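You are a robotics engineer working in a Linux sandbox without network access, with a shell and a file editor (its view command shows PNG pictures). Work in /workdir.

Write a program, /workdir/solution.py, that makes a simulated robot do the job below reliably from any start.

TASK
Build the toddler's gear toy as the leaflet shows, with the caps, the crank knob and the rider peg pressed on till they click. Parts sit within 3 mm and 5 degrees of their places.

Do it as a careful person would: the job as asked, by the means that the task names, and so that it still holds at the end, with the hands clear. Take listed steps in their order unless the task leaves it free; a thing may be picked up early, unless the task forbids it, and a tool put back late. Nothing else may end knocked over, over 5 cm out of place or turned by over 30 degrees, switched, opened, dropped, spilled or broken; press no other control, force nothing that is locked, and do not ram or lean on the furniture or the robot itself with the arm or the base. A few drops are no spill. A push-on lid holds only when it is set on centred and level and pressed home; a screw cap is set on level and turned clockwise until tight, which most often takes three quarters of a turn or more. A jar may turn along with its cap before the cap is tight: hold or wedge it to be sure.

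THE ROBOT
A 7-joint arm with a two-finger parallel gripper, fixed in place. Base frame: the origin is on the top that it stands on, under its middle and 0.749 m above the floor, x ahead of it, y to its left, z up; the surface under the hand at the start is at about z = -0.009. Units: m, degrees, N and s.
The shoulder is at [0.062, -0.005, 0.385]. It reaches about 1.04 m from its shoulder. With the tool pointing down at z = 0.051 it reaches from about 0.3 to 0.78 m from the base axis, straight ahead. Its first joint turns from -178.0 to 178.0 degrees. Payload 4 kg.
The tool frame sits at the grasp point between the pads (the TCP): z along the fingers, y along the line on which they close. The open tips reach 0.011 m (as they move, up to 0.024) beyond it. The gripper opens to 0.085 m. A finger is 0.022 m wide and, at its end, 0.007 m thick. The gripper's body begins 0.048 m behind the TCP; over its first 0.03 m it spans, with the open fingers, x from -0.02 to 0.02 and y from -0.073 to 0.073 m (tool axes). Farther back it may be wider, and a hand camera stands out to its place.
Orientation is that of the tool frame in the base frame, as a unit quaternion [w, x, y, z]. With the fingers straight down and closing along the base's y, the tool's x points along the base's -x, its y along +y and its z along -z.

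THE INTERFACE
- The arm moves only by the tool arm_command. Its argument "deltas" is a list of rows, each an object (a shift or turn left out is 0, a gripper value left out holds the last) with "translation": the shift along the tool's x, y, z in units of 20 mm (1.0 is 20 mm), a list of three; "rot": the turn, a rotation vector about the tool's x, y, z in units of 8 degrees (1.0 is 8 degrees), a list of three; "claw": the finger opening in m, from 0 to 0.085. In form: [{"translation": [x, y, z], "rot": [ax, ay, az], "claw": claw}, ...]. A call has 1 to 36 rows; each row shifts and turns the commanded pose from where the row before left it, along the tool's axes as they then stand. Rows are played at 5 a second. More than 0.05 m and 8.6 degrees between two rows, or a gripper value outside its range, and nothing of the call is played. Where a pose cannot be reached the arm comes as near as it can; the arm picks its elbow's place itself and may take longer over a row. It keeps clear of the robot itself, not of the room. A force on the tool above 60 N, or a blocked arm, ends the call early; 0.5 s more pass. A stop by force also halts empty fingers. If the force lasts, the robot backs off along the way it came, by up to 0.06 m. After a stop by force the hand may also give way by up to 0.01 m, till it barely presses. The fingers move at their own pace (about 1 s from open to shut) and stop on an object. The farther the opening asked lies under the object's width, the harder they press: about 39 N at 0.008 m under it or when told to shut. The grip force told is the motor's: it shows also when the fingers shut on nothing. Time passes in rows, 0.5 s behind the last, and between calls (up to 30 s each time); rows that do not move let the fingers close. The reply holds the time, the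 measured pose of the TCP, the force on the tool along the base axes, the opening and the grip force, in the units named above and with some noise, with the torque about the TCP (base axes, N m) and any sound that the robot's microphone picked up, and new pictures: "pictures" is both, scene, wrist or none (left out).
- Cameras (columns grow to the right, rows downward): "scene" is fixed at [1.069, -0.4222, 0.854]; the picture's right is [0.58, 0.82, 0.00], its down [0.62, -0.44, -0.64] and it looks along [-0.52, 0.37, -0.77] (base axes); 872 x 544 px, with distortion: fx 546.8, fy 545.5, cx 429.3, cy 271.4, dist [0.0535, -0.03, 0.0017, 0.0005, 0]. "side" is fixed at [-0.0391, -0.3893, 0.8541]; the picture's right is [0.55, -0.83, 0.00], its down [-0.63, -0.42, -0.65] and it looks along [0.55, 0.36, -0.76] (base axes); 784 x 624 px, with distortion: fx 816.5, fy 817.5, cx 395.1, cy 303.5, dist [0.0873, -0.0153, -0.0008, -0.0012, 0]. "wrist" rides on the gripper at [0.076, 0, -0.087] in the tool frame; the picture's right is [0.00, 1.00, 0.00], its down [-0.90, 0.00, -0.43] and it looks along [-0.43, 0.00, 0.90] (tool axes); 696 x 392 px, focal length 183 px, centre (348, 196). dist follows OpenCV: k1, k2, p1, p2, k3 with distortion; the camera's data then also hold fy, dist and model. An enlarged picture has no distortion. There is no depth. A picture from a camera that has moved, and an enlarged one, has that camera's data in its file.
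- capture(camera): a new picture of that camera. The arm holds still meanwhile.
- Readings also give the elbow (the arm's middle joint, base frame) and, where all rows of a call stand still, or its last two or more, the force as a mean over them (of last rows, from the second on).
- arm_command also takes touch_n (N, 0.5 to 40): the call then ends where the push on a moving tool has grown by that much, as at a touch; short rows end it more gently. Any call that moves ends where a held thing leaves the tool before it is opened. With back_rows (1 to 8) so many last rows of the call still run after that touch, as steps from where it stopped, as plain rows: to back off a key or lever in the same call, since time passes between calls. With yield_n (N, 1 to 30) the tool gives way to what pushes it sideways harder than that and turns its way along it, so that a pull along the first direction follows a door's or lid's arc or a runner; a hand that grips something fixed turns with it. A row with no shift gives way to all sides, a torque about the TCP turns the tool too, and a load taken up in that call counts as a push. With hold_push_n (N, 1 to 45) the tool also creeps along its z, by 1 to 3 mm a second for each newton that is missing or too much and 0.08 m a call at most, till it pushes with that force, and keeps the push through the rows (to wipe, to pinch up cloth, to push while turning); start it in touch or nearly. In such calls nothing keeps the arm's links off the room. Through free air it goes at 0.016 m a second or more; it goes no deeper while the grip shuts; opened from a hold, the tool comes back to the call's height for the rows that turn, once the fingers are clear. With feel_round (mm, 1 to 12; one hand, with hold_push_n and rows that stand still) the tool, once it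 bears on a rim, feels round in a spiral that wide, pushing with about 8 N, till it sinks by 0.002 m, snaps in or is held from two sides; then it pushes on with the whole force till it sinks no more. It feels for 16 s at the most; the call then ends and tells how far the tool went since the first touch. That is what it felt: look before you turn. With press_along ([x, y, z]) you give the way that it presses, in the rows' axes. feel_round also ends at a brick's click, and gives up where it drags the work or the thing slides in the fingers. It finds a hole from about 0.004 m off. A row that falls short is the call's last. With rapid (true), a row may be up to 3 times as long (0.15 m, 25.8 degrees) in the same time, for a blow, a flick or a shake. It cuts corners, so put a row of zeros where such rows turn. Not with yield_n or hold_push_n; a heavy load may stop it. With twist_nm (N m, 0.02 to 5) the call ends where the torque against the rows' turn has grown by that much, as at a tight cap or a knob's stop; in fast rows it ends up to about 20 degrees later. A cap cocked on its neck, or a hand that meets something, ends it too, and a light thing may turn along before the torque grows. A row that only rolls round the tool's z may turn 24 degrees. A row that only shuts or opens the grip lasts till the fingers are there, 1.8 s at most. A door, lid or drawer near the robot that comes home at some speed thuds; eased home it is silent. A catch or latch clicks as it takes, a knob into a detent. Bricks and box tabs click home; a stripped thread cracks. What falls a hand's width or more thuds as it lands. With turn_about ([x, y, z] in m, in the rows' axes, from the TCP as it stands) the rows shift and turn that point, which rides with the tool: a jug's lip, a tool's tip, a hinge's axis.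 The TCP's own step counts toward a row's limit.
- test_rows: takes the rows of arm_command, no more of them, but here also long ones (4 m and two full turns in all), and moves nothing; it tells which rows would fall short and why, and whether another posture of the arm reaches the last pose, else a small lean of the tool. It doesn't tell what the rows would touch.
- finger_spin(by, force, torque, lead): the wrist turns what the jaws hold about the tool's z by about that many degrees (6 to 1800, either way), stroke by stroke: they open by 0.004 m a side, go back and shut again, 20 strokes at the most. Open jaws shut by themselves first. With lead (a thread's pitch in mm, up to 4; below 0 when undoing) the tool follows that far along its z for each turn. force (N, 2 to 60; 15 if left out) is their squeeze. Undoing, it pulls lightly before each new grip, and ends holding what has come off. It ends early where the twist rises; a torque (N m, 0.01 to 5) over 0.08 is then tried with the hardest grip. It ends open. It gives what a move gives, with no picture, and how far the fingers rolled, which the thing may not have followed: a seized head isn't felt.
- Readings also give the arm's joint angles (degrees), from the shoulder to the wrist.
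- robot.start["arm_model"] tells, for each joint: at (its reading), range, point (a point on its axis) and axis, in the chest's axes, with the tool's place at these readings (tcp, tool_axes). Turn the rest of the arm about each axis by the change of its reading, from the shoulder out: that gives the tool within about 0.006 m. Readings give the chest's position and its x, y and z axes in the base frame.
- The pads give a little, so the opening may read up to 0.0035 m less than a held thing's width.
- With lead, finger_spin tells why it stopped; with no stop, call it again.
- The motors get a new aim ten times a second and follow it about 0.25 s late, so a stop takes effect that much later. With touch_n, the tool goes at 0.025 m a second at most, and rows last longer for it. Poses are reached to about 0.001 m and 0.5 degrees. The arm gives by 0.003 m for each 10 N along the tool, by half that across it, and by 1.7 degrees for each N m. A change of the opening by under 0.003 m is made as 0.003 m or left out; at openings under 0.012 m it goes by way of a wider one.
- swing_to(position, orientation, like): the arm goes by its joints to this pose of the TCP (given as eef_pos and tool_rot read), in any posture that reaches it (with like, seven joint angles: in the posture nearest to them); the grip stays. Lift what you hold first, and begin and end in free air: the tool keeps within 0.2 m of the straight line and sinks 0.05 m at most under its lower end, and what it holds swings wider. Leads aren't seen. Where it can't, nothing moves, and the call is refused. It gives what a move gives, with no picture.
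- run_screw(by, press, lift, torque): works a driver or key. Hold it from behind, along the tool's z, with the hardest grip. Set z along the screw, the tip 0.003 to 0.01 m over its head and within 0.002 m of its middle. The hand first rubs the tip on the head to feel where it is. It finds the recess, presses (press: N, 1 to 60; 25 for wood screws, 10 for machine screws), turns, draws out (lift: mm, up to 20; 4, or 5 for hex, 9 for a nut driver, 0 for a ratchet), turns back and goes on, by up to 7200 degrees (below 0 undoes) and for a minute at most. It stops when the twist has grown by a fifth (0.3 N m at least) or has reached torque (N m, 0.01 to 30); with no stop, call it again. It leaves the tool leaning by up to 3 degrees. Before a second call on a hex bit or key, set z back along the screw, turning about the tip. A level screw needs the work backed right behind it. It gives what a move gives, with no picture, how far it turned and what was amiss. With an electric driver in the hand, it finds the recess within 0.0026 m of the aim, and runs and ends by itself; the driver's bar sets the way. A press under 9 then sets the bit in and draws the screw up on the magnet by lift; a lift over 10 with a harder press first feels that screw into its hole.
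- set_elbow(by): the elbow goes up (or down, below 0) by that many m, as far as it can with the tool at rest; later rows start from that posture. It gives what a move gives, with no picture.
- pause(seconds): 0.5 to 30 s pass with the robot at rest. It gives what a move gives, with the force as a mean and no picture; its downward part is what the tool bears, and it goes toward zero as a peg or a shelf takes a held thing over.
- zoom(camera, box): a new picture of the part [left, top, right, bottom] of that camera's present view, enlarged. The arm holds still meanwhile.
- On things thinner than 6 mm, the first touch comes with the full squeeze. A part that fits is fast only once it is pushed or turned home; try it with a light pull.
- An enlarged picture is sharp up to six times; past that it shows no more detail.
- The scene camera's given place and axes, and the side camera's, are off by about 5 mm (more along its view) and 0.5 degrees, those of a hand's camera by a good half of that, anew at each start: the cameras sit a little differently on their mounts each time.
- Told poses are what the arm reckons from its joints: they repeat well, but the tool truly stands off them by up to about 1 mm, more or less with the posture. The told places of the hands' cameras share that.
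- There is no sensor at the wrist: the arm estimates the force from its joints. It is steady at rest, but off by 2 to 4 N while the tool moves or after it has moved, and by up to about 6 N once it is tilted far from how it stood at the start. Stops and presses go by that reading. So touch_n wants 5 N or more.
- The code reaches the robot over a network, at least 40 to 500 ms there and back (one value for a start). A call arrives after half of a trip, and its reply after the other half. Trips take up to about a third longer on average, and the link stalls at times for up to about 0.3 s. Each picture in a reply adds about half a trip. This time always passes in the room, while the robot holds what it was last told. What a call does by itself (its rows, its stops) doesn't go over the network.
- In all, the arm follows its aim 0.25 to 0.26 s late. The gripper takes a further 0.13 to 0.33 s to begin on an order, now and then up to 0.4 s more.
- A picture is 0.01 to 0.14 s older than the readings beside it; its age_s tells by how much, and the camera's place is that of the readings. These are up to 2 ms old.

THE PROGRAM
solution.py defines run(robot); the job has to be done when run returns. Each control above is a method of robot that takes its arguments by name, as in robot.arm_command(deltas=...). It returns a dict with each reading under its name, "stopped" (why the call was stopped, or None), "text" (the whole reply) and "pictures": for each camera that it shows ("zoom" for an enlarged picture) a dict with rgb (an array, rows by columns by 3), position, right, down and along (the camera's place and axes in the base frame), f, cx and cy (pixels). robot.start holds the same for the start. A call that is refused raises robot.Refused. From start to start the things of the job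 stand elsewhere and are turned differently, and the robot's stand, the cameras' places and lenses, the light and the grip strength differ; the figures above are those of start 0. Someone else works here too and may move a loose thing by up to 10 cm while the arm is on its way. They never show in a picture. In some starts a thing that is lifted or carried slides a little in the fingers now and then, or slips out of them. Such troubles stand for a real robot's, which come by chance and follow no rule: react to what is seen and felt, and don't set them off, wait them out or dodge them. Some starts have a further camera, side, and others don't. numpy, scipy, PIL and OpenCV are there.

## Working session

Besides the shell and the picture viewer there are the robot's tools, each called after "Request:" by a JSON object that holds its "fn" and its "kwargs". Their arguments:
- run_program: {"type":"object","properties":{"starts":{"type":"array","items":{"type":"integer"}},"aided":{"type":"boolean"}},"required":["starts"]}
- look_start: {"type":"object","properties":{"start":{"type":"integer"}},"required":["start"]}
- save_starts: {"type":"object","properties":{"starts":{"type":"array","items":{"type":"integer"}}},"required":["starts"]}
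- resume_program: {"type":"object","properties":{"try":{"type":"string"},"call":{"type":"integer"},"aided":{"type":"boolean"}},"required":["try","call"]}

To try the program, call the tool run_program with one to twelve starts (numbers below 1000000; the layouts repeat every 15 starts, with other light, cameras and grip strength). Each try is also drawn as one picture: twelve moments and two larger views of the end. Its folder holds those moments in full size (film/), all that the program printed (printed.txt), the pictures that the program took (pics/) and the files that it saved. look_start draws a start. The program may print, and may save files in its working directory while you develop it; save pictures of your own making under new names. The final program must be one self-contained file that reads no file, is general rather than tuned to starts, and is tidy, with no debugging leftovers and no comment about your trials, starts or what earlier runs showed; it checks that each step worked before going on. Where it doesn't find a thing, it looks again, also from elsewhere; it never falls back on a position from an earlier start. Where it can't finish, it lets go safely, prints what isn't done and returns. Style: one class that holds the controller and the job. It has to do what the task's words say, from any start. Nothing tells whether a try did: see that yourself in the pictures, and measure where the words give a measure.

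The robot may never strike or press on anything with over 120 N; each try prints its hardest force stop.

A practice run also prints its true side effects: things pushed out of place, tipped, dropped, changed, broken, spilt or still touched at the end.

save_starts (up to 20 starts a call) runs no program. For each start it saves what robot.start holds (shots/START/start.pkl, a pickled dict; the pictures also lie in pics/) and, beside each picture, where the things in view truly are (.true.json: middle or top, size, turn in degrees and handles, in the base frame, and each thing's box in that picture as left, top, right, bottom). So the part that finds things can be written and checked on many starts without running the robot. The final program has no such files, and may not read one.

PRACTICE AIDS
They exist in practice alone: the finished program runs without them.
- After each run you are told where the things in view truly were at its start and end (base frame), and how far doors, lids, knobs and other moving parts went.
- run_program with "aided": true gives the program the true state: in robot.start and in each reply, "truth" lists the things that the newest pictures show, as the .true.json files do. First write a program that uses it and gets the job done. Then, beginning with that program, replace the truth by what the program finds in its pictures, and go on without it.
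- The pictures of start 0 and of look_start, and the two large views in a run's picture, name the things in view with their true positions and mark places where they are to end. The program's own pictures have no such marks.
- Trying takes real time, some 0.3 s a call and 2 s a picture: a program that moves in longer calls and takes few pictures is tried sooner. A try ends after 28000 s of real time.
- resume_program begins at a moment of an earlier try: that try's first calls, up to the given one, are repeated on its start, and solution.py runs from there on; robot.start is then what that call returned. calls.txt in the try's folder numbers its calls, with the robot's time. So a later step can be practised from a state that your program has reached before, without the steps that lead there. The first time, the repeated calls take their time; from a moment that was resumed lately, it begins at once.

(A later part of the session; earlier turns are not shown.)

```bash
cd /workdir/dev && cat p1_head.py
```

```text
"""Builds the gear toy in the leaflet's order: six gears, six caps, the crank knob and the rider.

Lengths are in millimetres and angles in degrees, except in the robot's own calls. A pose is a
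4 x 4 matrix. A part's frame lies in the middle of its foot with z along its axis; the board's
frame lies in its middle, level with the coloured washers that the gears rest on.
"""
from types import SimpleNamespace as Record

import cv2
import numpy as np
from numpy.linalg import inv, norm
from scipy.spatial.transform import Rotation


class GearToyJob:
    """Finds the parts, plans and drives the arm, and checks each step.

    A step that goes wrong raises RuntimeError; the job then clears the hand and looks again.
    """

    X, Y, Z = range(3)

    # The toy. Gears are listed along the train, each with its teeth and its peg on the board.
    TEETH = {"red": 16, "yellow": 8, "blue": 12, "green": 9, "orange": 10, "purple": 14}
    PEGS = {"red": (-96.72, -12.97), "yellow": (-51.78, 44.56), "blue": (-5.05, 5.35),
            "green": (25.0, -51.16), "orange": (80.16, -33.24), "purple": (102.72, 36.19)}
    PIN_RADIUS = {"red": 31.0, "purple": 27.0}
    PIN_BEARING = {"red": 0.0, "purple": 255.1}
    STEPS = ([(colour, colour) for colour in TEETH] + [("cap", colour) for colour in TEETH]
             + [("knob", "red"), ("rider", "purple")])
    BOARD_HALF = (157.5, 91.0)
    BOARD_HEIGHT = 21.5
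    PEG_HEIGHT = 35.0
    GEAR_FACE = 12.0
    HUB_TOP = 25.0
    PIN_TOP = 22.0
    # Round things as (radius, height) outlines, and the (radius, low, high) bands they are held by.
    PROFILES = {
        "cap": [(0, 0), (4, 0), (11.5, 0), (11.5, 14), (9, 16.8), (0, 17.5)],
        "knob": [(0, 0), (9, 0), (9, 30), (12, 36), (12, 46), (7, 52), (0, 53)],
        "rider": [(0, 0), (9, 0), (9, 28), (12.5, 33), (12.5, 42), (7, 50), (5, 58), (0, 59)],
        "hub": [(0, 12), (14, 12), (14, 24), (13, 25), (0, 25)],
        "peg": [(0, 0), (6, 0), (6, 24), (4, 26), (4, 34), (3, 35), (0, 35)]}
    BANDS = {"cap": (11.5, 0, 14), "knob": (12, 36, 46), "rider": (12.5, 33, 42), "hub": (14, 12, 24)}
    LEAFLET = np.array([(x, y, z) for x in (-210, 210) for y, z in ((-96, 0), (44, 265), (96, 0))], float)

    # Colours as (hue, half its range, least saturation), once the table has its usual tint.
    COLOURS = {"red": (358, 13, 0.38), "yellow": (48, 11, 0.46), "blue": (213, 25, 0.3),
               "green": (125, 40, 0.28), "orange": (23, 11, 0.6), "purple": (282, 24, 0.22),
               "rider": (330, 18, 0.15)}
    TABLE_TINT = np.array([0.413, 0.337, 0.25])

    # The robot: its plinth and pole as (middle, half sizes, round), and the hand camera's lens.
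    PLINTH = [((0, 44, 84), (121, 175, 16), False), ((0, 0, 30), (112, 112, 40), True),
              ((0, 0, 0), (121, 121, 10), True), ((-52, 168, 700), (36, 36, 600), True)]
    FULL_OPENING = 85.0
    PAD_HALF = 11.0

    def __init__(self, robot):
        self.robot = robot
        model = robot.start["arm_model"]
        points = 1000 * (np.array(model["point"] + [model["tcp"]]) + robot.start["chest position"])
        self.shoulder = np.array([*points[0, :2], points[1, 2]])
        self.links = norm(np.diff(points[1::2], axis=0), axis=1)
        self.limits = np.array(model["range"])
        self.tool = self.joints = self.opening = self.force = None
        self.take_readings(robot.start)

        self.lenses = robot.start["pictures"]
        self.fixed_cameras = [name for name in self.lenses if name != "wrist"]
        self.camera_in_hand = inv(self.tool) @ self.camera_pose(self.lenses["wrist"])
        self.mounts = {name: np.eye(4) for name in self.lenses}
        self.gains = {}
        self.random = np.random.default_rng(0)

        self.table = -5.0
        self.board = self.leaflet = self.held = None
        self.loose = []
        self.fitted = {}
        self.table_points = []

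    # ---------------------------------------------------------------- geometry

    @staticmethod
    def shift(x=0.0, y=0.0, z=0.0):
        """Translations; arrays give a stack of them."""
        offset = np.stack(np.broadcast_arrays(x, y, z), -1)
        pose = np.tile(np.eye(4), offset.shape[:-1] + (1, 1))
        pose[..., :3, 3] = offset
        return pose

    @staticmethod
    def turn(axis, degrees):
        """Rotations about a coordinate axis; an array gives a stack of them."""
        angle = np.radians(degrees)
        i, j = (axis + 1) % 3, (axis + 2) % 3
        pose = np.tile(np.eye(4), np.shape(angle) + (1, 1))
        pose[..., i, i] = pose[..., j, j] = np.cos(angle)
        pose[..., j, i], pose[..., i, j] = np.sin(angle), -np.sin(angle)
        return pose

    @classmethod
    def nudge(cls, change):
        """Poses from rows of three shifts and a rotation vector."""
        pose = cls.shift(*change[..., :3].T)
        pose[..., :3, :3] = Rotation.from_rotvec(change[..., 3:], degrees=True).as_matrix()
        return pose

    @classmethod
    def downward(cls, yaw, tilt):
        """The tool pointing down, its camera side facing yaw and raised by tilt."""
        return cls.turn(cls.Z, yaw) @ cls.turn(cls.Y, -tilt) @ cls.turn(cls.X, 180)

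    @staticmethod
    def moved(pose, points):
        return np.asarray(points, float) @ np.swapaxes(pose[..., :3, :3], -1, -2) + pose[..., None, :3, 3]

    @staticmethod
    def yaw_of(pose):
        return np.degrees(np.arctan2(pose[1, 0], pose[0, 0]))

    @staticmethod
    def lean_of(pose):
        """The angle between a pose's z axis and the vertical."""
        return np.degrees(np.arccos(np.clip(pose[..., 2, 2], -1, 1)))

    @staticmethod
    def wrapped(angle, period=360.0):
        return (angle + period / 2) % period - period / 2

    @staticmethod
    def grid(*axes):
        """All combinations of the axes' values, one row for each axis."""
        return np.array([values.ravel() for values in np.meshgrid(*axes, indexing="ij")], float)

    @staticmethod
    def circle(radius, height, count=48, middle=(0, 0)):
        """Edge samples round a level circle; each row is a point and the edge's direction there."""
        angle = np.arange(count) * 2 * np.pi / count
        cos, sin, zero = np.cos(angle), np.sin(angle), np.zeros(count)
        return np.c_[middle[0] + radius * cos, middle[1] + radius * sin, zero + height, -sin, cos, zero]

    @staticmethod
    def line(start, end, count):
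        """Edge samples along a straight line."""
        span = np.subtract(end, start)
        along = (np.arange(count)[:, None] + 0.5) / count
        return np.c_[start + along * span, np.tile(span / norm(span), (count, 1))]

    # ---------------------------------------------------------------- the parts' shapes

    def band(self, name):
        return self.BANDS["hub" if name in self.TEETH else name]

    def extent(self, name):
        """A part's largest radius and its height."""
        if name in self.TEETH:
            return 3 * self.TEETH[name] + 5, self.HUB_TOP
        return tuple(np.max(self.PROFILES[name], axis=0))

    def reach_of(self, name):
        """The radius of a ball round a part's middle that holds it."""
        radius, height = self.extent(name)
        return np.hypot(radius, height / 2)

    def middle(self, name, pose):
        height = self.extent(name)[1] if name != "board" else 0.0
        return pose[:3, 3] + pose[:3, 2] * height / 2

    def gear_outline(self, name):
        """The corners of a gear's face, tooth by tooth."""
        teeth = self.TEETH[name]
        pitch = 3 * teeth
        flank = [(np.sqrt((pitch - 7.2) ** 2 - 16), 4.0), (pitch, 3.75), (pitch + 4.85, 1.5)]
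        tooth = [(x, -y, self.GEAR_FACE) for x, y in flank] + [(x, y, self.GEAR_FACE) for x, y in flank[::-1]]
        return self.moved(self.turn(self.Z, np.arange(teeth) * 360 / teeth), tooth).reshape(-1, 3)

    def lying(self, name, yaw):
        """A round part on its side with its foot toward yaw and its middle over the origin."""
        radius, low, _ = self.band(name)
        foot = max(r for r, z in self.PROFILES[name] if z == 0)
        slope = np.degrees(np.arctan2(radius - foot, low))
        return self.turn(self.Z, yaw) @ self.shift(self.extent(name)[1] / 2, 0, foot) @ self.turn(self.Y, slope - 90)

    def rests(self, name):
        """The ways in which a part can rest on a level top, each as a stack of poses."""
        if name in self.TEETH:
            return [self.turn(self.Z, np.arange(8) * 45 / self.TEETH[name])]
        ways = [np.eye(4)[None], self.lying(name, np.arange(0, 360, 10))]
        if name == "cap":
            ways.append((self.shift(z=17) @ self.turn(self.X, 180))[None])
        return ways

    def in_sight(self, edges, eye, profile, middle=(0, 0)):
        """Those edge samples that a round thing doesn't hide from the eye."""
        rays = eye - edges[:, :3]
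        rays /= norm(rays, axis=1, keepdims=True)
        points = edges[:, None, :3] + rays[:, None] * np.arange(1.5, 50, 2.5)[:, None]
        radii, heights = np.array(self.PROFILES[profile], float).T
        solid = np.interp(points[..., 2], heights, radii, 0, 0) - 0.15
        return edges[(norm(points[..., :2] - middle, axis=2) >= solid).all(1)]

    def round_edges(self, name, eye):
        """The outline of a round part as seen from the eye, and the cap's sharp rims."""
        profile = np.array(self.PROFILES[name], float)
        distance, bearing = np.hypot(*eye[:2]), np.arctan2(eye[1], eye[0])
        outward = self.circle(1, 0)[:, :2] @ eye[:2]
        edges, facing = [], []
        for (r0, z0), (r1, z1) in zip(profile, profile[1:]):
            facing.append((z1 - z0) * (outward - r0) - (r1 - r0) * (eye[2] - z0) > 0)
            grazing = (r0 + (r1 - r0) * (eye[2] - z0) / max(z1 - z0, 1e-6)) / max(distance, 1e-6)
            if abs(grazing) < 1:
                for angle in bearing + np.arccos(grazing) * np.array([1, -1]):
                    way = np.array([np.cos(angle), np.sin(angle)])
                    edges.append(self.line([*r0 * way, z0], [*r1 * way, z1], int((z1 - z0) / 1.5) + 1))
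        for (radius, height), below, above in zip(profile[1:], facing, facing[1:]):
            sharp = name == "cap" and height != self.BANDS["cap"][2]
            edges.append(self.circle(radius, height)[below | above if sharp else below ^ above])
        return self.in_sight(np.vstack(edges), eye, name)

    def gear_edges(self, name, eye):
        corners = self.gear_outline(name)
        edges = [self.line(a, b, 2) for a, b in zip(corners, np.roll(corners, -1, 0))]
        edges = self.in_sight(np.vstack(edges + [self.circle(13, self.HUB_TOP, 24)]), eye, "hub")
        return edges if ("cap", name) in self.fitted else np.vstack([edges, self.circle(6.5, self.HUB_TOP, 24)])

    def board_edges(self, eye):
        """The bare washers' rims and the teeth of the gears that are on."""
        edges = []
        for colour, peg in self.PEGS.items():
            gear = self.fitted.get((colour, colour))
            if gear is None:
                edges.append(self.in_sight(self.circle(15.95, 0, 48, peg), eye, "peg", peg))
            else:
                own = self.gear_edges(colour, self.moved(inv(gear), [eye])[0])[::2]
                edges.append(np.c_[self.moved(gear, own[:, :3]), own[:, 3:] @ gear[:3, :3].T])
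        return np.vstack(edges)

    def edges(self, name, pose, view):
        """A thing's edge samples, in its own frame, that show in a view."""
        eye = (inv(pose) @ view.pose)[:3, 3]
        if name == "board":
            edges = self.board_edges(eye)
        else:
            edges = self.gear_edges(name, eye) if name in self.TEETH else self.round_edges(name, eye)
        return edges[self.shows(view, self.moved(pose, edges[:, :3]))]

    def solids(self, name, pose, margin):
        """A part as an obstacle: cylinders, each as (pose, half sizes, round)."""
        radius, low, high = self.band(name)
        if name in self.TEETH:
            pieces = [(0, self.extent(name)[0], 0, low), (0, radius, low, self.HUB_TOP)]
            if name in self.PIN_RADIUS:
                pieces.append((self.PIN_RADIUS[name], 5, low, self.PIN_TOP))
        elif name == "cap":
            pieces = [(0, radius, 0, self.extent(name)[1])]
        else:
            pieces = [(0, 9, 0, self.extent(name)[1]), (0, radius, low - 3, high + 3)]
        return [(pose @ self.shift(x, 0, (z0 + z1) / 2), np.array([r, r, (z1 - z0) / 2]) + margin, True)
                for x, r, z0, z1 in pieces]
```

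```bash
cd /workdir/dev && cat p2_vision.py
```

```text
    # ---------------------------------------------------------------- pictures

    def camera_pose(self, picture):
        pose = self.shift(*1000 * np.array(picture["position"]))
        pose[:3, :3] = Rotation.from_matrix(np.c_[picture["right"], picture["down"], picture["along"]]).as_matrix()
        return pose

    def view_of(self, picture, camera):
        """A picture without distortion, with its camera's pose and the pixels that the robot leaves free."""
        rgb, focal = np.asarray(picture["rgb"], np.float32), picture["f"]
        centre = np.array([picture["cx"], picture["cy"]]) - 0.5
        if picture.get("dist") is not None:
            wanted = np.array([[focal, 0, centre[0]], [0, focal, centre[1]], [0, 0, 1]])
            given = wanted.copy()
            given[1, 1] = picture.get("fy", focal)
            rgb = cv2.undistort(rgb, given, np.array(picture["dist"], float), None, wanted)
        told = self.camera_pose(picture)
        view = Record(camera=camera, rgb=cv2.GaussianBlur(rgb, (0, 0), 0.8), focal=focal, centre=centre,
                      shape=rgb.shape[:2], told=told, pose=told @ self.mounts[camera], hsv=None,
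                      tool=told @ inv(self.camera_in_hand) if camera == "wrist" else self.tool)
        view.free = self.free_pixels(view)
        return view

    def capture(self, camera):
        return self.view_of(self.robot.capture(camera=camera)["pictures"][camera], camera)

    def zoom(self, point, radius):
        """An enlarged picture, from the hand, of what lies within a radius of a point."""
        lens = self.lenses["wrist"]
        size = np.array(lens["rgb"].shape[1::-1])
        local = self.moved(inv(self.tool @ self.camera_in_hand @ self.mounts["wrist"]), [point])[0]
        depth = max(local[2], 30.0)
        half = size / size[1] * np.clip(lens["f"] * radius * norm(local) / depth ** 2, size[1] / 12, size[1] / 2)
        middle = np.clip(lens["f"] * local[:2] / depth + [lens["cx"], lens["cy"]], half, size - half)
        box = [int(round(value)) for value in (*middle - half, *middle + half)]
        return self.view_of(self.robot.zoom(camera="wrist", box=box)["pictures"]["zoom"], "wrist")

    @staticmethod
    def project(view, points):
        local = (points - view.pose[:3, 3]) @ view.pose[:3, :3]
        return view.focal * local[..., :2] / np.maximum(local[..., 2:], 1.0) + view.centre

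    @staticmethod
    def on_level(view, pixels, height):
        """Where the rays through pixels meet a level plane."""
        flat = (np.asarray(pixels, float) - view.centre) / view.focal
        rays = np.concatenate([flat, np.ones_like(flat[..., :1])], -1) @ view.pose[:3, :3].T
        return view.pose[:3, 3] + rays * (height - view.pose[2, 3]) / np.minimum(rays[..., 2:], -0.01)

    @staticmethod
    def sample(image, pixels):
        """An image's values at any array of pixels; zero outside it."""
        table = np.ascontiguousarray(pixels.reshape(len(pixels), -1, 2), np.float32)
        return cv2.remap(image, table, None, cv2.INTER_LINEAR).reshape(pixels.shape[:-1] + image.shape[2:])

    def shows(self, view, points):
        return self.sample(view.free, self.project(view, points)) > 0

    @staticmethod
    def fill(mask, pixels, value=1, convex=True):
        corners = np.round(np.clip(pixels, -8000, 8000) * 16).astype(np.int32)
        cv2.fillPoly(mask, [cv2.convexHull(corners) if convex else corners], value, shift=4)

    def free_pixels(self, view):
        """A mask of the pixels in which neither the robot nor the leaflet shows."""
        hulls = []
        for middle, half, is_round in self.PLINTH:
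            if is_round:
                hulls.append(middle + np.vstack([self.circle(half[0] + 6, z, 16)[:, :3] for z in (-half[2], half[2])]))
            else:
                hulls.append(middle + self.grid(*[(-size - 6, size + 6) for size in half]).T)
        if self.leaflet is not None:
            hulls.append(self.moved(self.leaflet, self.LEAFLET * 1.03))
        balls = np.vstack([self.arm_balls(self.joints[None])[0],
                           [(*self.shoulder[:2], z, 55) for z in range(110, 420, 40)]])
        if view.camera == "wrist":
            inner, tip = self.opening / 2, self.tip_reach(self.opening)
            boxes = [((-12.5, 12.5), (inner - 1, inner + 9), (tip - 40, tip + 1.5)),
                     ((-10, 10), (inner + 5, inner + 16), (tip - 40, tip - 4)),
                     ((-21, 21), (inner + 2, 78), (-85, tip - 36)), ((-21, 21), (0, 50), (-85, -44))]
            hulls += [self.moved(view.tool, self.grid(*box).T * (1, side, 1)) for box in boxes for side in (1, -1)]
            balls = balls[norm(balls[:, :3] - view.pose[:3, 3], axis=1) > 150]
        else:
            balls = np.vstack([balls, self.placed(view.tool, self.hand_balls(self.opening)) + (0, 0, 0, 12)])
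        corners = self.grid(*[(-1, -0.01, 1)] * 3).T
        hulls += [ball[:3] + ball[3] * corners / norm(corners, axis=1, keepdims=True) for ball in balls]
        free = np.zeros(view.shape, np.uint8)
        free[3:-3, 3:-3] = 1
        for hull in hulls:
            depth = (hull - view.pose[:3, 3]) @ view.pose[:3, 2] - 10
            front, back = depth > 0, depth <= 0
            if front.any():
                share = depth[front, None] / (depth[front, None] - depth[back])
                cuts = hull[front, None] + share[..., None] * (hull[back] - hull[front, None])
                self.fill(free, self.project(view, np.vstack([hull[front], cuts.reshape(-1, 3)])), 0)
        return free

    def silhouette(self, name, pose, view):
        mask = np.zeros(view.shape, np.uint8)
        if name in self.TEETH:
            outline = self.gear_outline(name)
            for drop in np.linspace(0, self.GEAR_FACE, 4):
                self.fill(mask, self.project(view, self.moved(pose, outline - (0, 0, drop))), convex=False)
        profile = np.array(self.PROFILES["hub" if name in self.TEETH else name], float)
        rings = self.circle(1, 1, 20)[:, :3] * profile[:, None, [0, 0, 1]]
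        pixels = self.project(view, self.moved(pose, rings))
        for below, above in zip(pixels, pixels[1:]):
            self.fill(mask, np.vstack([below, above]))
        return mask

    def hide(self, view, name, pose):
        """Takes a known thing out of a view's free pixels."""
        size = 2 * int(1.5 * self.scale(view, pose[:3, 3]) + 1) + 1
        view.free = view.free & (1 - cv2.dilate(self.silhouette(name, pose, view), np.ones((size, size))))

    @staticmethod
    def scale(view, point):
        """Pixels to the millimetre at a point."""
        return view.focal / max((point - view.pose[:3, 3]) @ view.pose[:3, 2], 30.0)

    # ---------------------------------------------------------------- colours

    def balance(self, view, around):
        """Sets a camera's colour gains by the table top round a point."""
        points = around + self.grid(np.arange(-350, 351, 10), np.arange(-350, 351, 10), [0]).T
        colours = self.sample(view.rgb, self.project(view, points))[self.shows(view, points)]
        wood = colours[(colours[:, 0] > 1.4 * colours[:, 2]) & (colours[:, 0] > 1.14 * colours[:, 1])]
        if len(wood) < 50:
            raise RuntimeError(f"the {view.camera} camera doesn't show the table")
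        table = np.median(wood / wood.sum(1, keepdims=True), axis=0) * np.median(wood.sum(1))
        self.gains[view.camera] = self.TABLE_TINT / self.TABLE_TINT[0] / table

    def tinted(self, view, name):
        """A mask of the pixels that have a thing's colour."""
        if view.hsv is None:
            balanced = (view.rgb * self.gains[view.camera]).astype(np.float32)
            view.hsv = cv2.split(cv2.cvtColor(balanced, cv2.COLOR_RGB2HSV))
        hue, saturation, value = view.hsv
        if name == "cap":
            return (saturation < 0.2) & (value > 0.5)
        if name == "knob":
            return (value < 0.5) & (saturation < 0.36) | (value < 0.25)
        if name == "wood":
            return (abs(hue - 37) < 17) & (saturation > 0.2) & (saturation < 0.62) & (value > 0.25)
        middle, spread, least = self.COLOURS[name]
        return (abs(self.wrapped(hue - middle)) < spread) & (saturation > least)

    def blobs(self, view, name, height):
        """The patches of a thing's colour, with their places and areas on a level plane."""
        mask = (self.tinted(view, name) & (view.free > 0)).astype(np.uint8)
        mask = cv2.morphologyEx(cv2.medianBlur(mask, 3), cv2.MORPH_CLOSE, np.ones((3, 3)))
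        found = []
        for contour in cv2.findContours(mask, cv2.RETR_EXTERNAL, cv2.CHAIN_APPROX_NONE)[0]:
            moments = cv2.moments(cv2.convexHull(contour))
            if moments["m00"] >= 12:
                pixel = np.array([moments["m10"], moments["m01"]]) / moments["m00"]
                point = self.on_level(view, pixel, height)
                area = moments["m00"] / self.scale(view, point) ** 2
                found.append(Record(contour=contour[:, 0], pixel=pixel, point=point, area=area))
        return found

    # ---------------------------------------------------------------- finding things roughly

    def spot_board(self, view):
        """The board's pose from the pattern of its six colours, or None."""
        height = self.table + self.BOARD_HEIGHT
        seen = []
        for colour in self.PEGS:
            raised = self.GEAR_FACE * 0.8 * ((colour, colour) in self.fitted)
            seen += [(colour, complex(*blob.point[:2])) for blob in self.blobs(view, colour, height + raised)
                     if blob.area > 150]
        pegs = np.array([complex(*self.PEGS[colour]) for colour, _ in seen])
        places = np.array([place for _, place in seen])
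        best, pose = 2.5, None
        for i, j in zip(*np.triu_indices(len(seen), 1)):
            if pegs[i] == pegs[j] or abs(abs(places[j] - places[i]) - abs(pegs[j] - pegs[i])) > 12:
                continue
            fitting = np.isin(np.arange(len(seen)), (i, j))
            for _ in range(2):
                ours, theirs = pegs[fitting], places[fitting]
                angle = np.angle(np.vdot(ours - ours.mean(), theirs - theirs.mean()))
                origin = theirs.mean() - ours.mean() * np.exp(1j * angle)
                errors = abs(origin + pegs * np.exp(1j * angle) - places)
                fitting = errors < 12
            score = sum(1 - (errors[pegs == peg].min() / 12) ** 2 for peg in set(pegs[fitting]))
            if score > best and len(set(pegs[fitting])) >= 4:
                best, pose = score, self.shift(origin.real, origin.imag, height) @ self.turn(self.Z, np.degrees(angle))
        return pose

    def spot_leaflet(self, views):
        """The leaflet's pose behind the board, from the edges of its printed face."""
        left, top_left, _, right, top_right, _ = self.LEAFLET
        edges = np.vstack([self.line(a, b, 30) for a, b in
                           ((left, right), (left, top_left), (right, top_right), (top_left, top_right))])
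        best, ground = np.array([0.0, 350.0, 0.0]), self.board @ self.shift(z=-self.BOARD_HEIGHT)
        for step, count in ((8, 13), (2, 5)):
            steps = np.arange(-count, count + 1) * step
            x, y, yaw = tries = best[:, None] + self.grid(steps, steps, steps[::2] / 6)
            poses = ground @ self.shift(x, y) @ self.turn(self.Z, yaw)
            scores = sum(self.edge_scores(edges, poses, view, step * 0.6 * self.scale(view, ground[:3, 3]))
                         for view in views)
            best = tries[:, np.argmax(scores)]
        return poses[np.argmax(scores)]

    def on_board(self, point):
        return bool((abs(self.moved(inv(self.board), [point])[0, :2]) < self.BOARD_HALF).all())

    def match(self, name, blob, view):
        """For each way of resting, the pose that covers a blob best, as (overlap, pose), best first."""
        half = 1.7 * self.reach_of(name) * self.scale(view, blob.point) + np.ptp(blob.contour, axis=0).max() / 4
        zoom = 48 / half
        corner = blob.pixel - half
        crop = Record(pose=view.pose, focal=view.focal * zoom, centre=(view.centre - corner) * zoom, shape=(96, 96))
        pixels = corner + self.grid(range(96), range(96))[::-1].T.reshape(96, 96, 2) / zoom
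        whole = np.zeros(view.shape, np.uint8)
        self.fill(whole, blob.contour, convex=False)
        free = self.sample(view.free, pixels)
        patch = self.sample(whole, pixels) & free
        if not patch.any():
            return []
        target = self.centroid(patch)
        floor = self.table + self.BOARD_HEIGHT * self.on_board(blob.point)
        matches = []
        for rests in self.rests(name):
            tries = []
            for rest in rests:
                level = floor + self.middle(name, rest)[2]
                aim = self.on_level(crop, target, level)
                pose = self.shift(*aim[:2], floor) @ rest
                for _ in range(2 if free.all() else 4):
                    placed, drawn = pose, self.silhouette(name, pose, crop)
                    if (drawn & free).sum() < 0.4 * drawn.sum() + 1:
                        break
                    pose = self.shift(*aim - self.on_level(crop, self.centroid(drawn & free), level)) @ pose
                else:
                    tries.append(((drawn & patch).sum() / (drawn & free | patch).sum(), placed))
            matches += sorted(tries, key=lambda entry: -entry[0])[:1]
        return sorted(matches, key=lambda entry: -entry[0])

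    @staticmethod
    def centroid(mask):
        moments = cv2.moments(mask, True)
        return np.array([moments["m10"], moments["m01"]]) / moments["m00"]

    def spot(self, name, view):
        """The loose parts of one kind that a view shows."""
        radius, height = self.extent(name)
        area = max(np.pi * radius ** 2, 1.6 * radius * height)
        wood = self.tinted(view, "wood").astype(np.uint8)
        parts = []
        for blob in self.blobs(view, name, self.table + 12):
            if not 0.3 < blob.area / area < 3.5 or norm(blob.point - self.board[:3, 3]) > 750:
                continue
            ring = blob.point + self.circle(self.reach_of(name) + 14, 0)[:, :3]
            wooden = self.sample(wood, self.project(view, ring))[self.shows(view, ring)]
            if not self.on_board(blob.point) and wooden.sum() < max(0.4 * len(wooden), 8):
                continue
            matches = self.match(name, blob, view)
            if matches and matches[0][0] > 0.5:
                parts.append(Record(name=name, pose=matches[0][1], overlap=matches[0][0],
                                    guesses=[pose for overlap, pose in matches if overlap > matches[0][0] - 0.2]))
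        return sorted(parts, key=lambda part: -part.overlap)

    # ---------------------------------------------------------------- measuring by edges

    def edge_pixels(self, edges, pose, view):
        """Where edge samples show, and the unit normals to the edges there."""
        pixels = self.project(view, self.moved(pose, edges[:, :3]))
        along = self.project(view, self.moved(pose, edges[:, :3] + 0.1 * edges[:, 3:])) - pixels
        return pixels, along[..., ::-1] * (1, -1) / np.maximum(norm(along, axis=-1, keepdims=True), 1e-9)

    def edge_scores(self, edges, poses, view, blur):
        """For each pose, how well the picture's edges run along the thing's edges."""
        dx, dy = (cv2.Sobel(view.rgb, cv2.CV_32F, *order, scale=0.125) for order in ((1, 0), (0, 1)))
        xx, yy, xy = (dx * dx).sum(2), (dy * dy).sum(2), (dx * dy).sum(2)
        field = np.dstack([xx - yy, 2 * xy]) * (view.free / (xx + yy + 25))[..., None]
        pixels, normals = self.edge_pixels(edges, poses, view)
        seen = self.sample(cv2.GaussianBlur(field, (0, 0), max(blur, 0.7)), pixels)
        nx, ny = normals[..., 0], normals[..., 1]
        return (seen[..., 0] * (nx * nx - ny * ny) + seen[..., 1] * 2 * nx * ny).mean(-1)

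    def nearest_edges(self, view, pixels, normals, reach):
        """How far along each normal the picture has an edge, and how strong it is."""
        steps = np.arange(-np.ceil(reach) - 1, np.ceil(reach) + 1.1, 0.5)
        lines = pixels[:, None] + normals[:, None] * steps[:, None]
        sideways = (normals[:, ::-1] * (1, -1))[:, None]
        colours = np.mean([self.sample(view.rgb, lines + sideways * side) for side in (-2, 0, 2)], axis=0)
        slope, steps = norm(colours[:, 2:] - colours[:, :-2], axis=2), steps[2:-2]
        before, here, after = slope[:, :-2], slope[:, 1:-1], slope[:, 2:]
        peaks = np.sqrt(here) * (here >= before) * (here >= after) * np.exp(-0.5 * (steps / reach) ** 2)
        best = np.arange(len(pixels)), peaks.argmax(1)
        bend = np.minimum(before - 2 * here + after, -1e-6)
        offsets = (steps + np.clip(0.25 * (before - after) / bend, -0.5, 0.5))[best]
        return offsets, here[best] * (peaks[best] > 0)

    def refine(self, name, pose, views, spread, reach=2.5, axes=None, calibrate=False):
        """Fits a thing's edges to those in the views; gives its pose and the share of edges that agree.

        spread holds the likely errors of the pose as three shifts and three turns along axes (the
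        base's if left out). With calibrate, the hand camera's seat on its mount is fitted too.
        """
        frame = np.eye(4) if axes is None else axes.copy()
        frame[:3, 3] = self.middle(name, pose)
        local, mount = inv(frame) @ pose, self.mounts["wrist"]
        spread = np.array([*spread] + [4, 4, 4, 0.5, 0.5, 0.5] * calibrate, float)
        change, support = np.zeros(len(spread)), 0.0

        def posed(values):
            if calibrate:
                self.mounts["wrist"] = mount @ self.nudge((values * spread)[6:])
                for each in views:
                    each.pose = each.told @ self.mounts["wrist"]
            return frame @ self.nudge((values * spread)[:6]) @ local

        for share in (1, 1, 0.7, 0.5, 0.35, 0.2, 0.1, 0, 0, 0):
            normal, pull, agreeing = np.eye(len(change)), -change, []
            for view in views:
                pose = posed(change)
                edges = self.edges(name, pose, view)
                if len(edges) < 15:
                    continue
                pixel_reach = max(share * reach * self.scale(view, frame[:3, 3]), 2.5)
                pixels, normals = self.edge_pixels(edges, pose, view)
                offsets, strength = self.nearest_edges(view, pixels, normals, pixel_reach)
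                slopes = np.array([((self.project(view, self.moved(posed(change + step), edges[:, :3])) - pixels)
                                    * normals).sum(1) / 0.01 for step in 0.01 * np.eye(len(change))])
                width = 0.3 * pixel_reach
                weights = np.clip(strength / 6 - 0.3, 0, 1) / (width ** 2 + offsets ** 2) / 4
                normal, pull = normal + slopes * weights @ slopes.T, pull + slopes @ (weights * offsets)
                agreeing.append((abs(offsets) < 1.3) & (strength > 3))
            if not agreeing:
                return pose, 0.0
            change = change + np.linalg.solve(normal, pull)
            support = np.concatenate(agreeing).mean()
        return posed(change), support

    def search(self, name, pose, view, spread, axes=None):
        """Like refine, but tries poses all over the spread first."""
        frame = np.eye(4) if axes is None else axes.copy()
        frame[:3, 3] = self.middle(name, pose)
        scale = self.scale(view, frame[:3, 3])
        changes, best = np.zeros((1, 6)), pose
        for share, blur in ((1, 1.2), (0.4, 1.0), (0.2, 0.7), (0.1, 0.5), (0.04, 0.3)):
            edges = self.edges(name, best, view)
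            if len(edges) < 15:
                return pose, 0.0
            changes = self.random.choice(changes, 3000) + self.random.normal(size=(3000, 6)) * spread * share
            poses = frame @ self.nudge(changes) @ inv(frame) @ pose
            order = np.argsort(-self.edge_scores(edges, poses, view, blur * scale))
            changes, best = changes[order[:30]], poses[order[0]]
        return self.refine(name, best, [view], spread, 1.0, axes)

    def turned_to_pin(self, name, pose, view):
        """A gear's pose turned by whole teeth so that its x axis points at its pin, or None."""
        if name not in self.PIN_RADIUS:
            return pose
        poses = pose @ self.turn(self.Z, np.arange(self.TEETH[name]) * 360 / self.TEETH[name])
        tops = self.moved(poses, self.circle(1.8, self.PIN_TOP, 8, (self.PIN_RADIUS[name], 0))[:, :3])
        colours = self.sample(view.rgb, self.project(view, tops)).mean(1) + 1
        tints = colours / colours.sum(1, keepdims=True)
        oddness = norm(tints - np.median(tints, axis=0), axis=1) * self.shows(view, tops).all(1)
        return poses[oddness.argmax()] if oddness.max() > 0.09 else None
```

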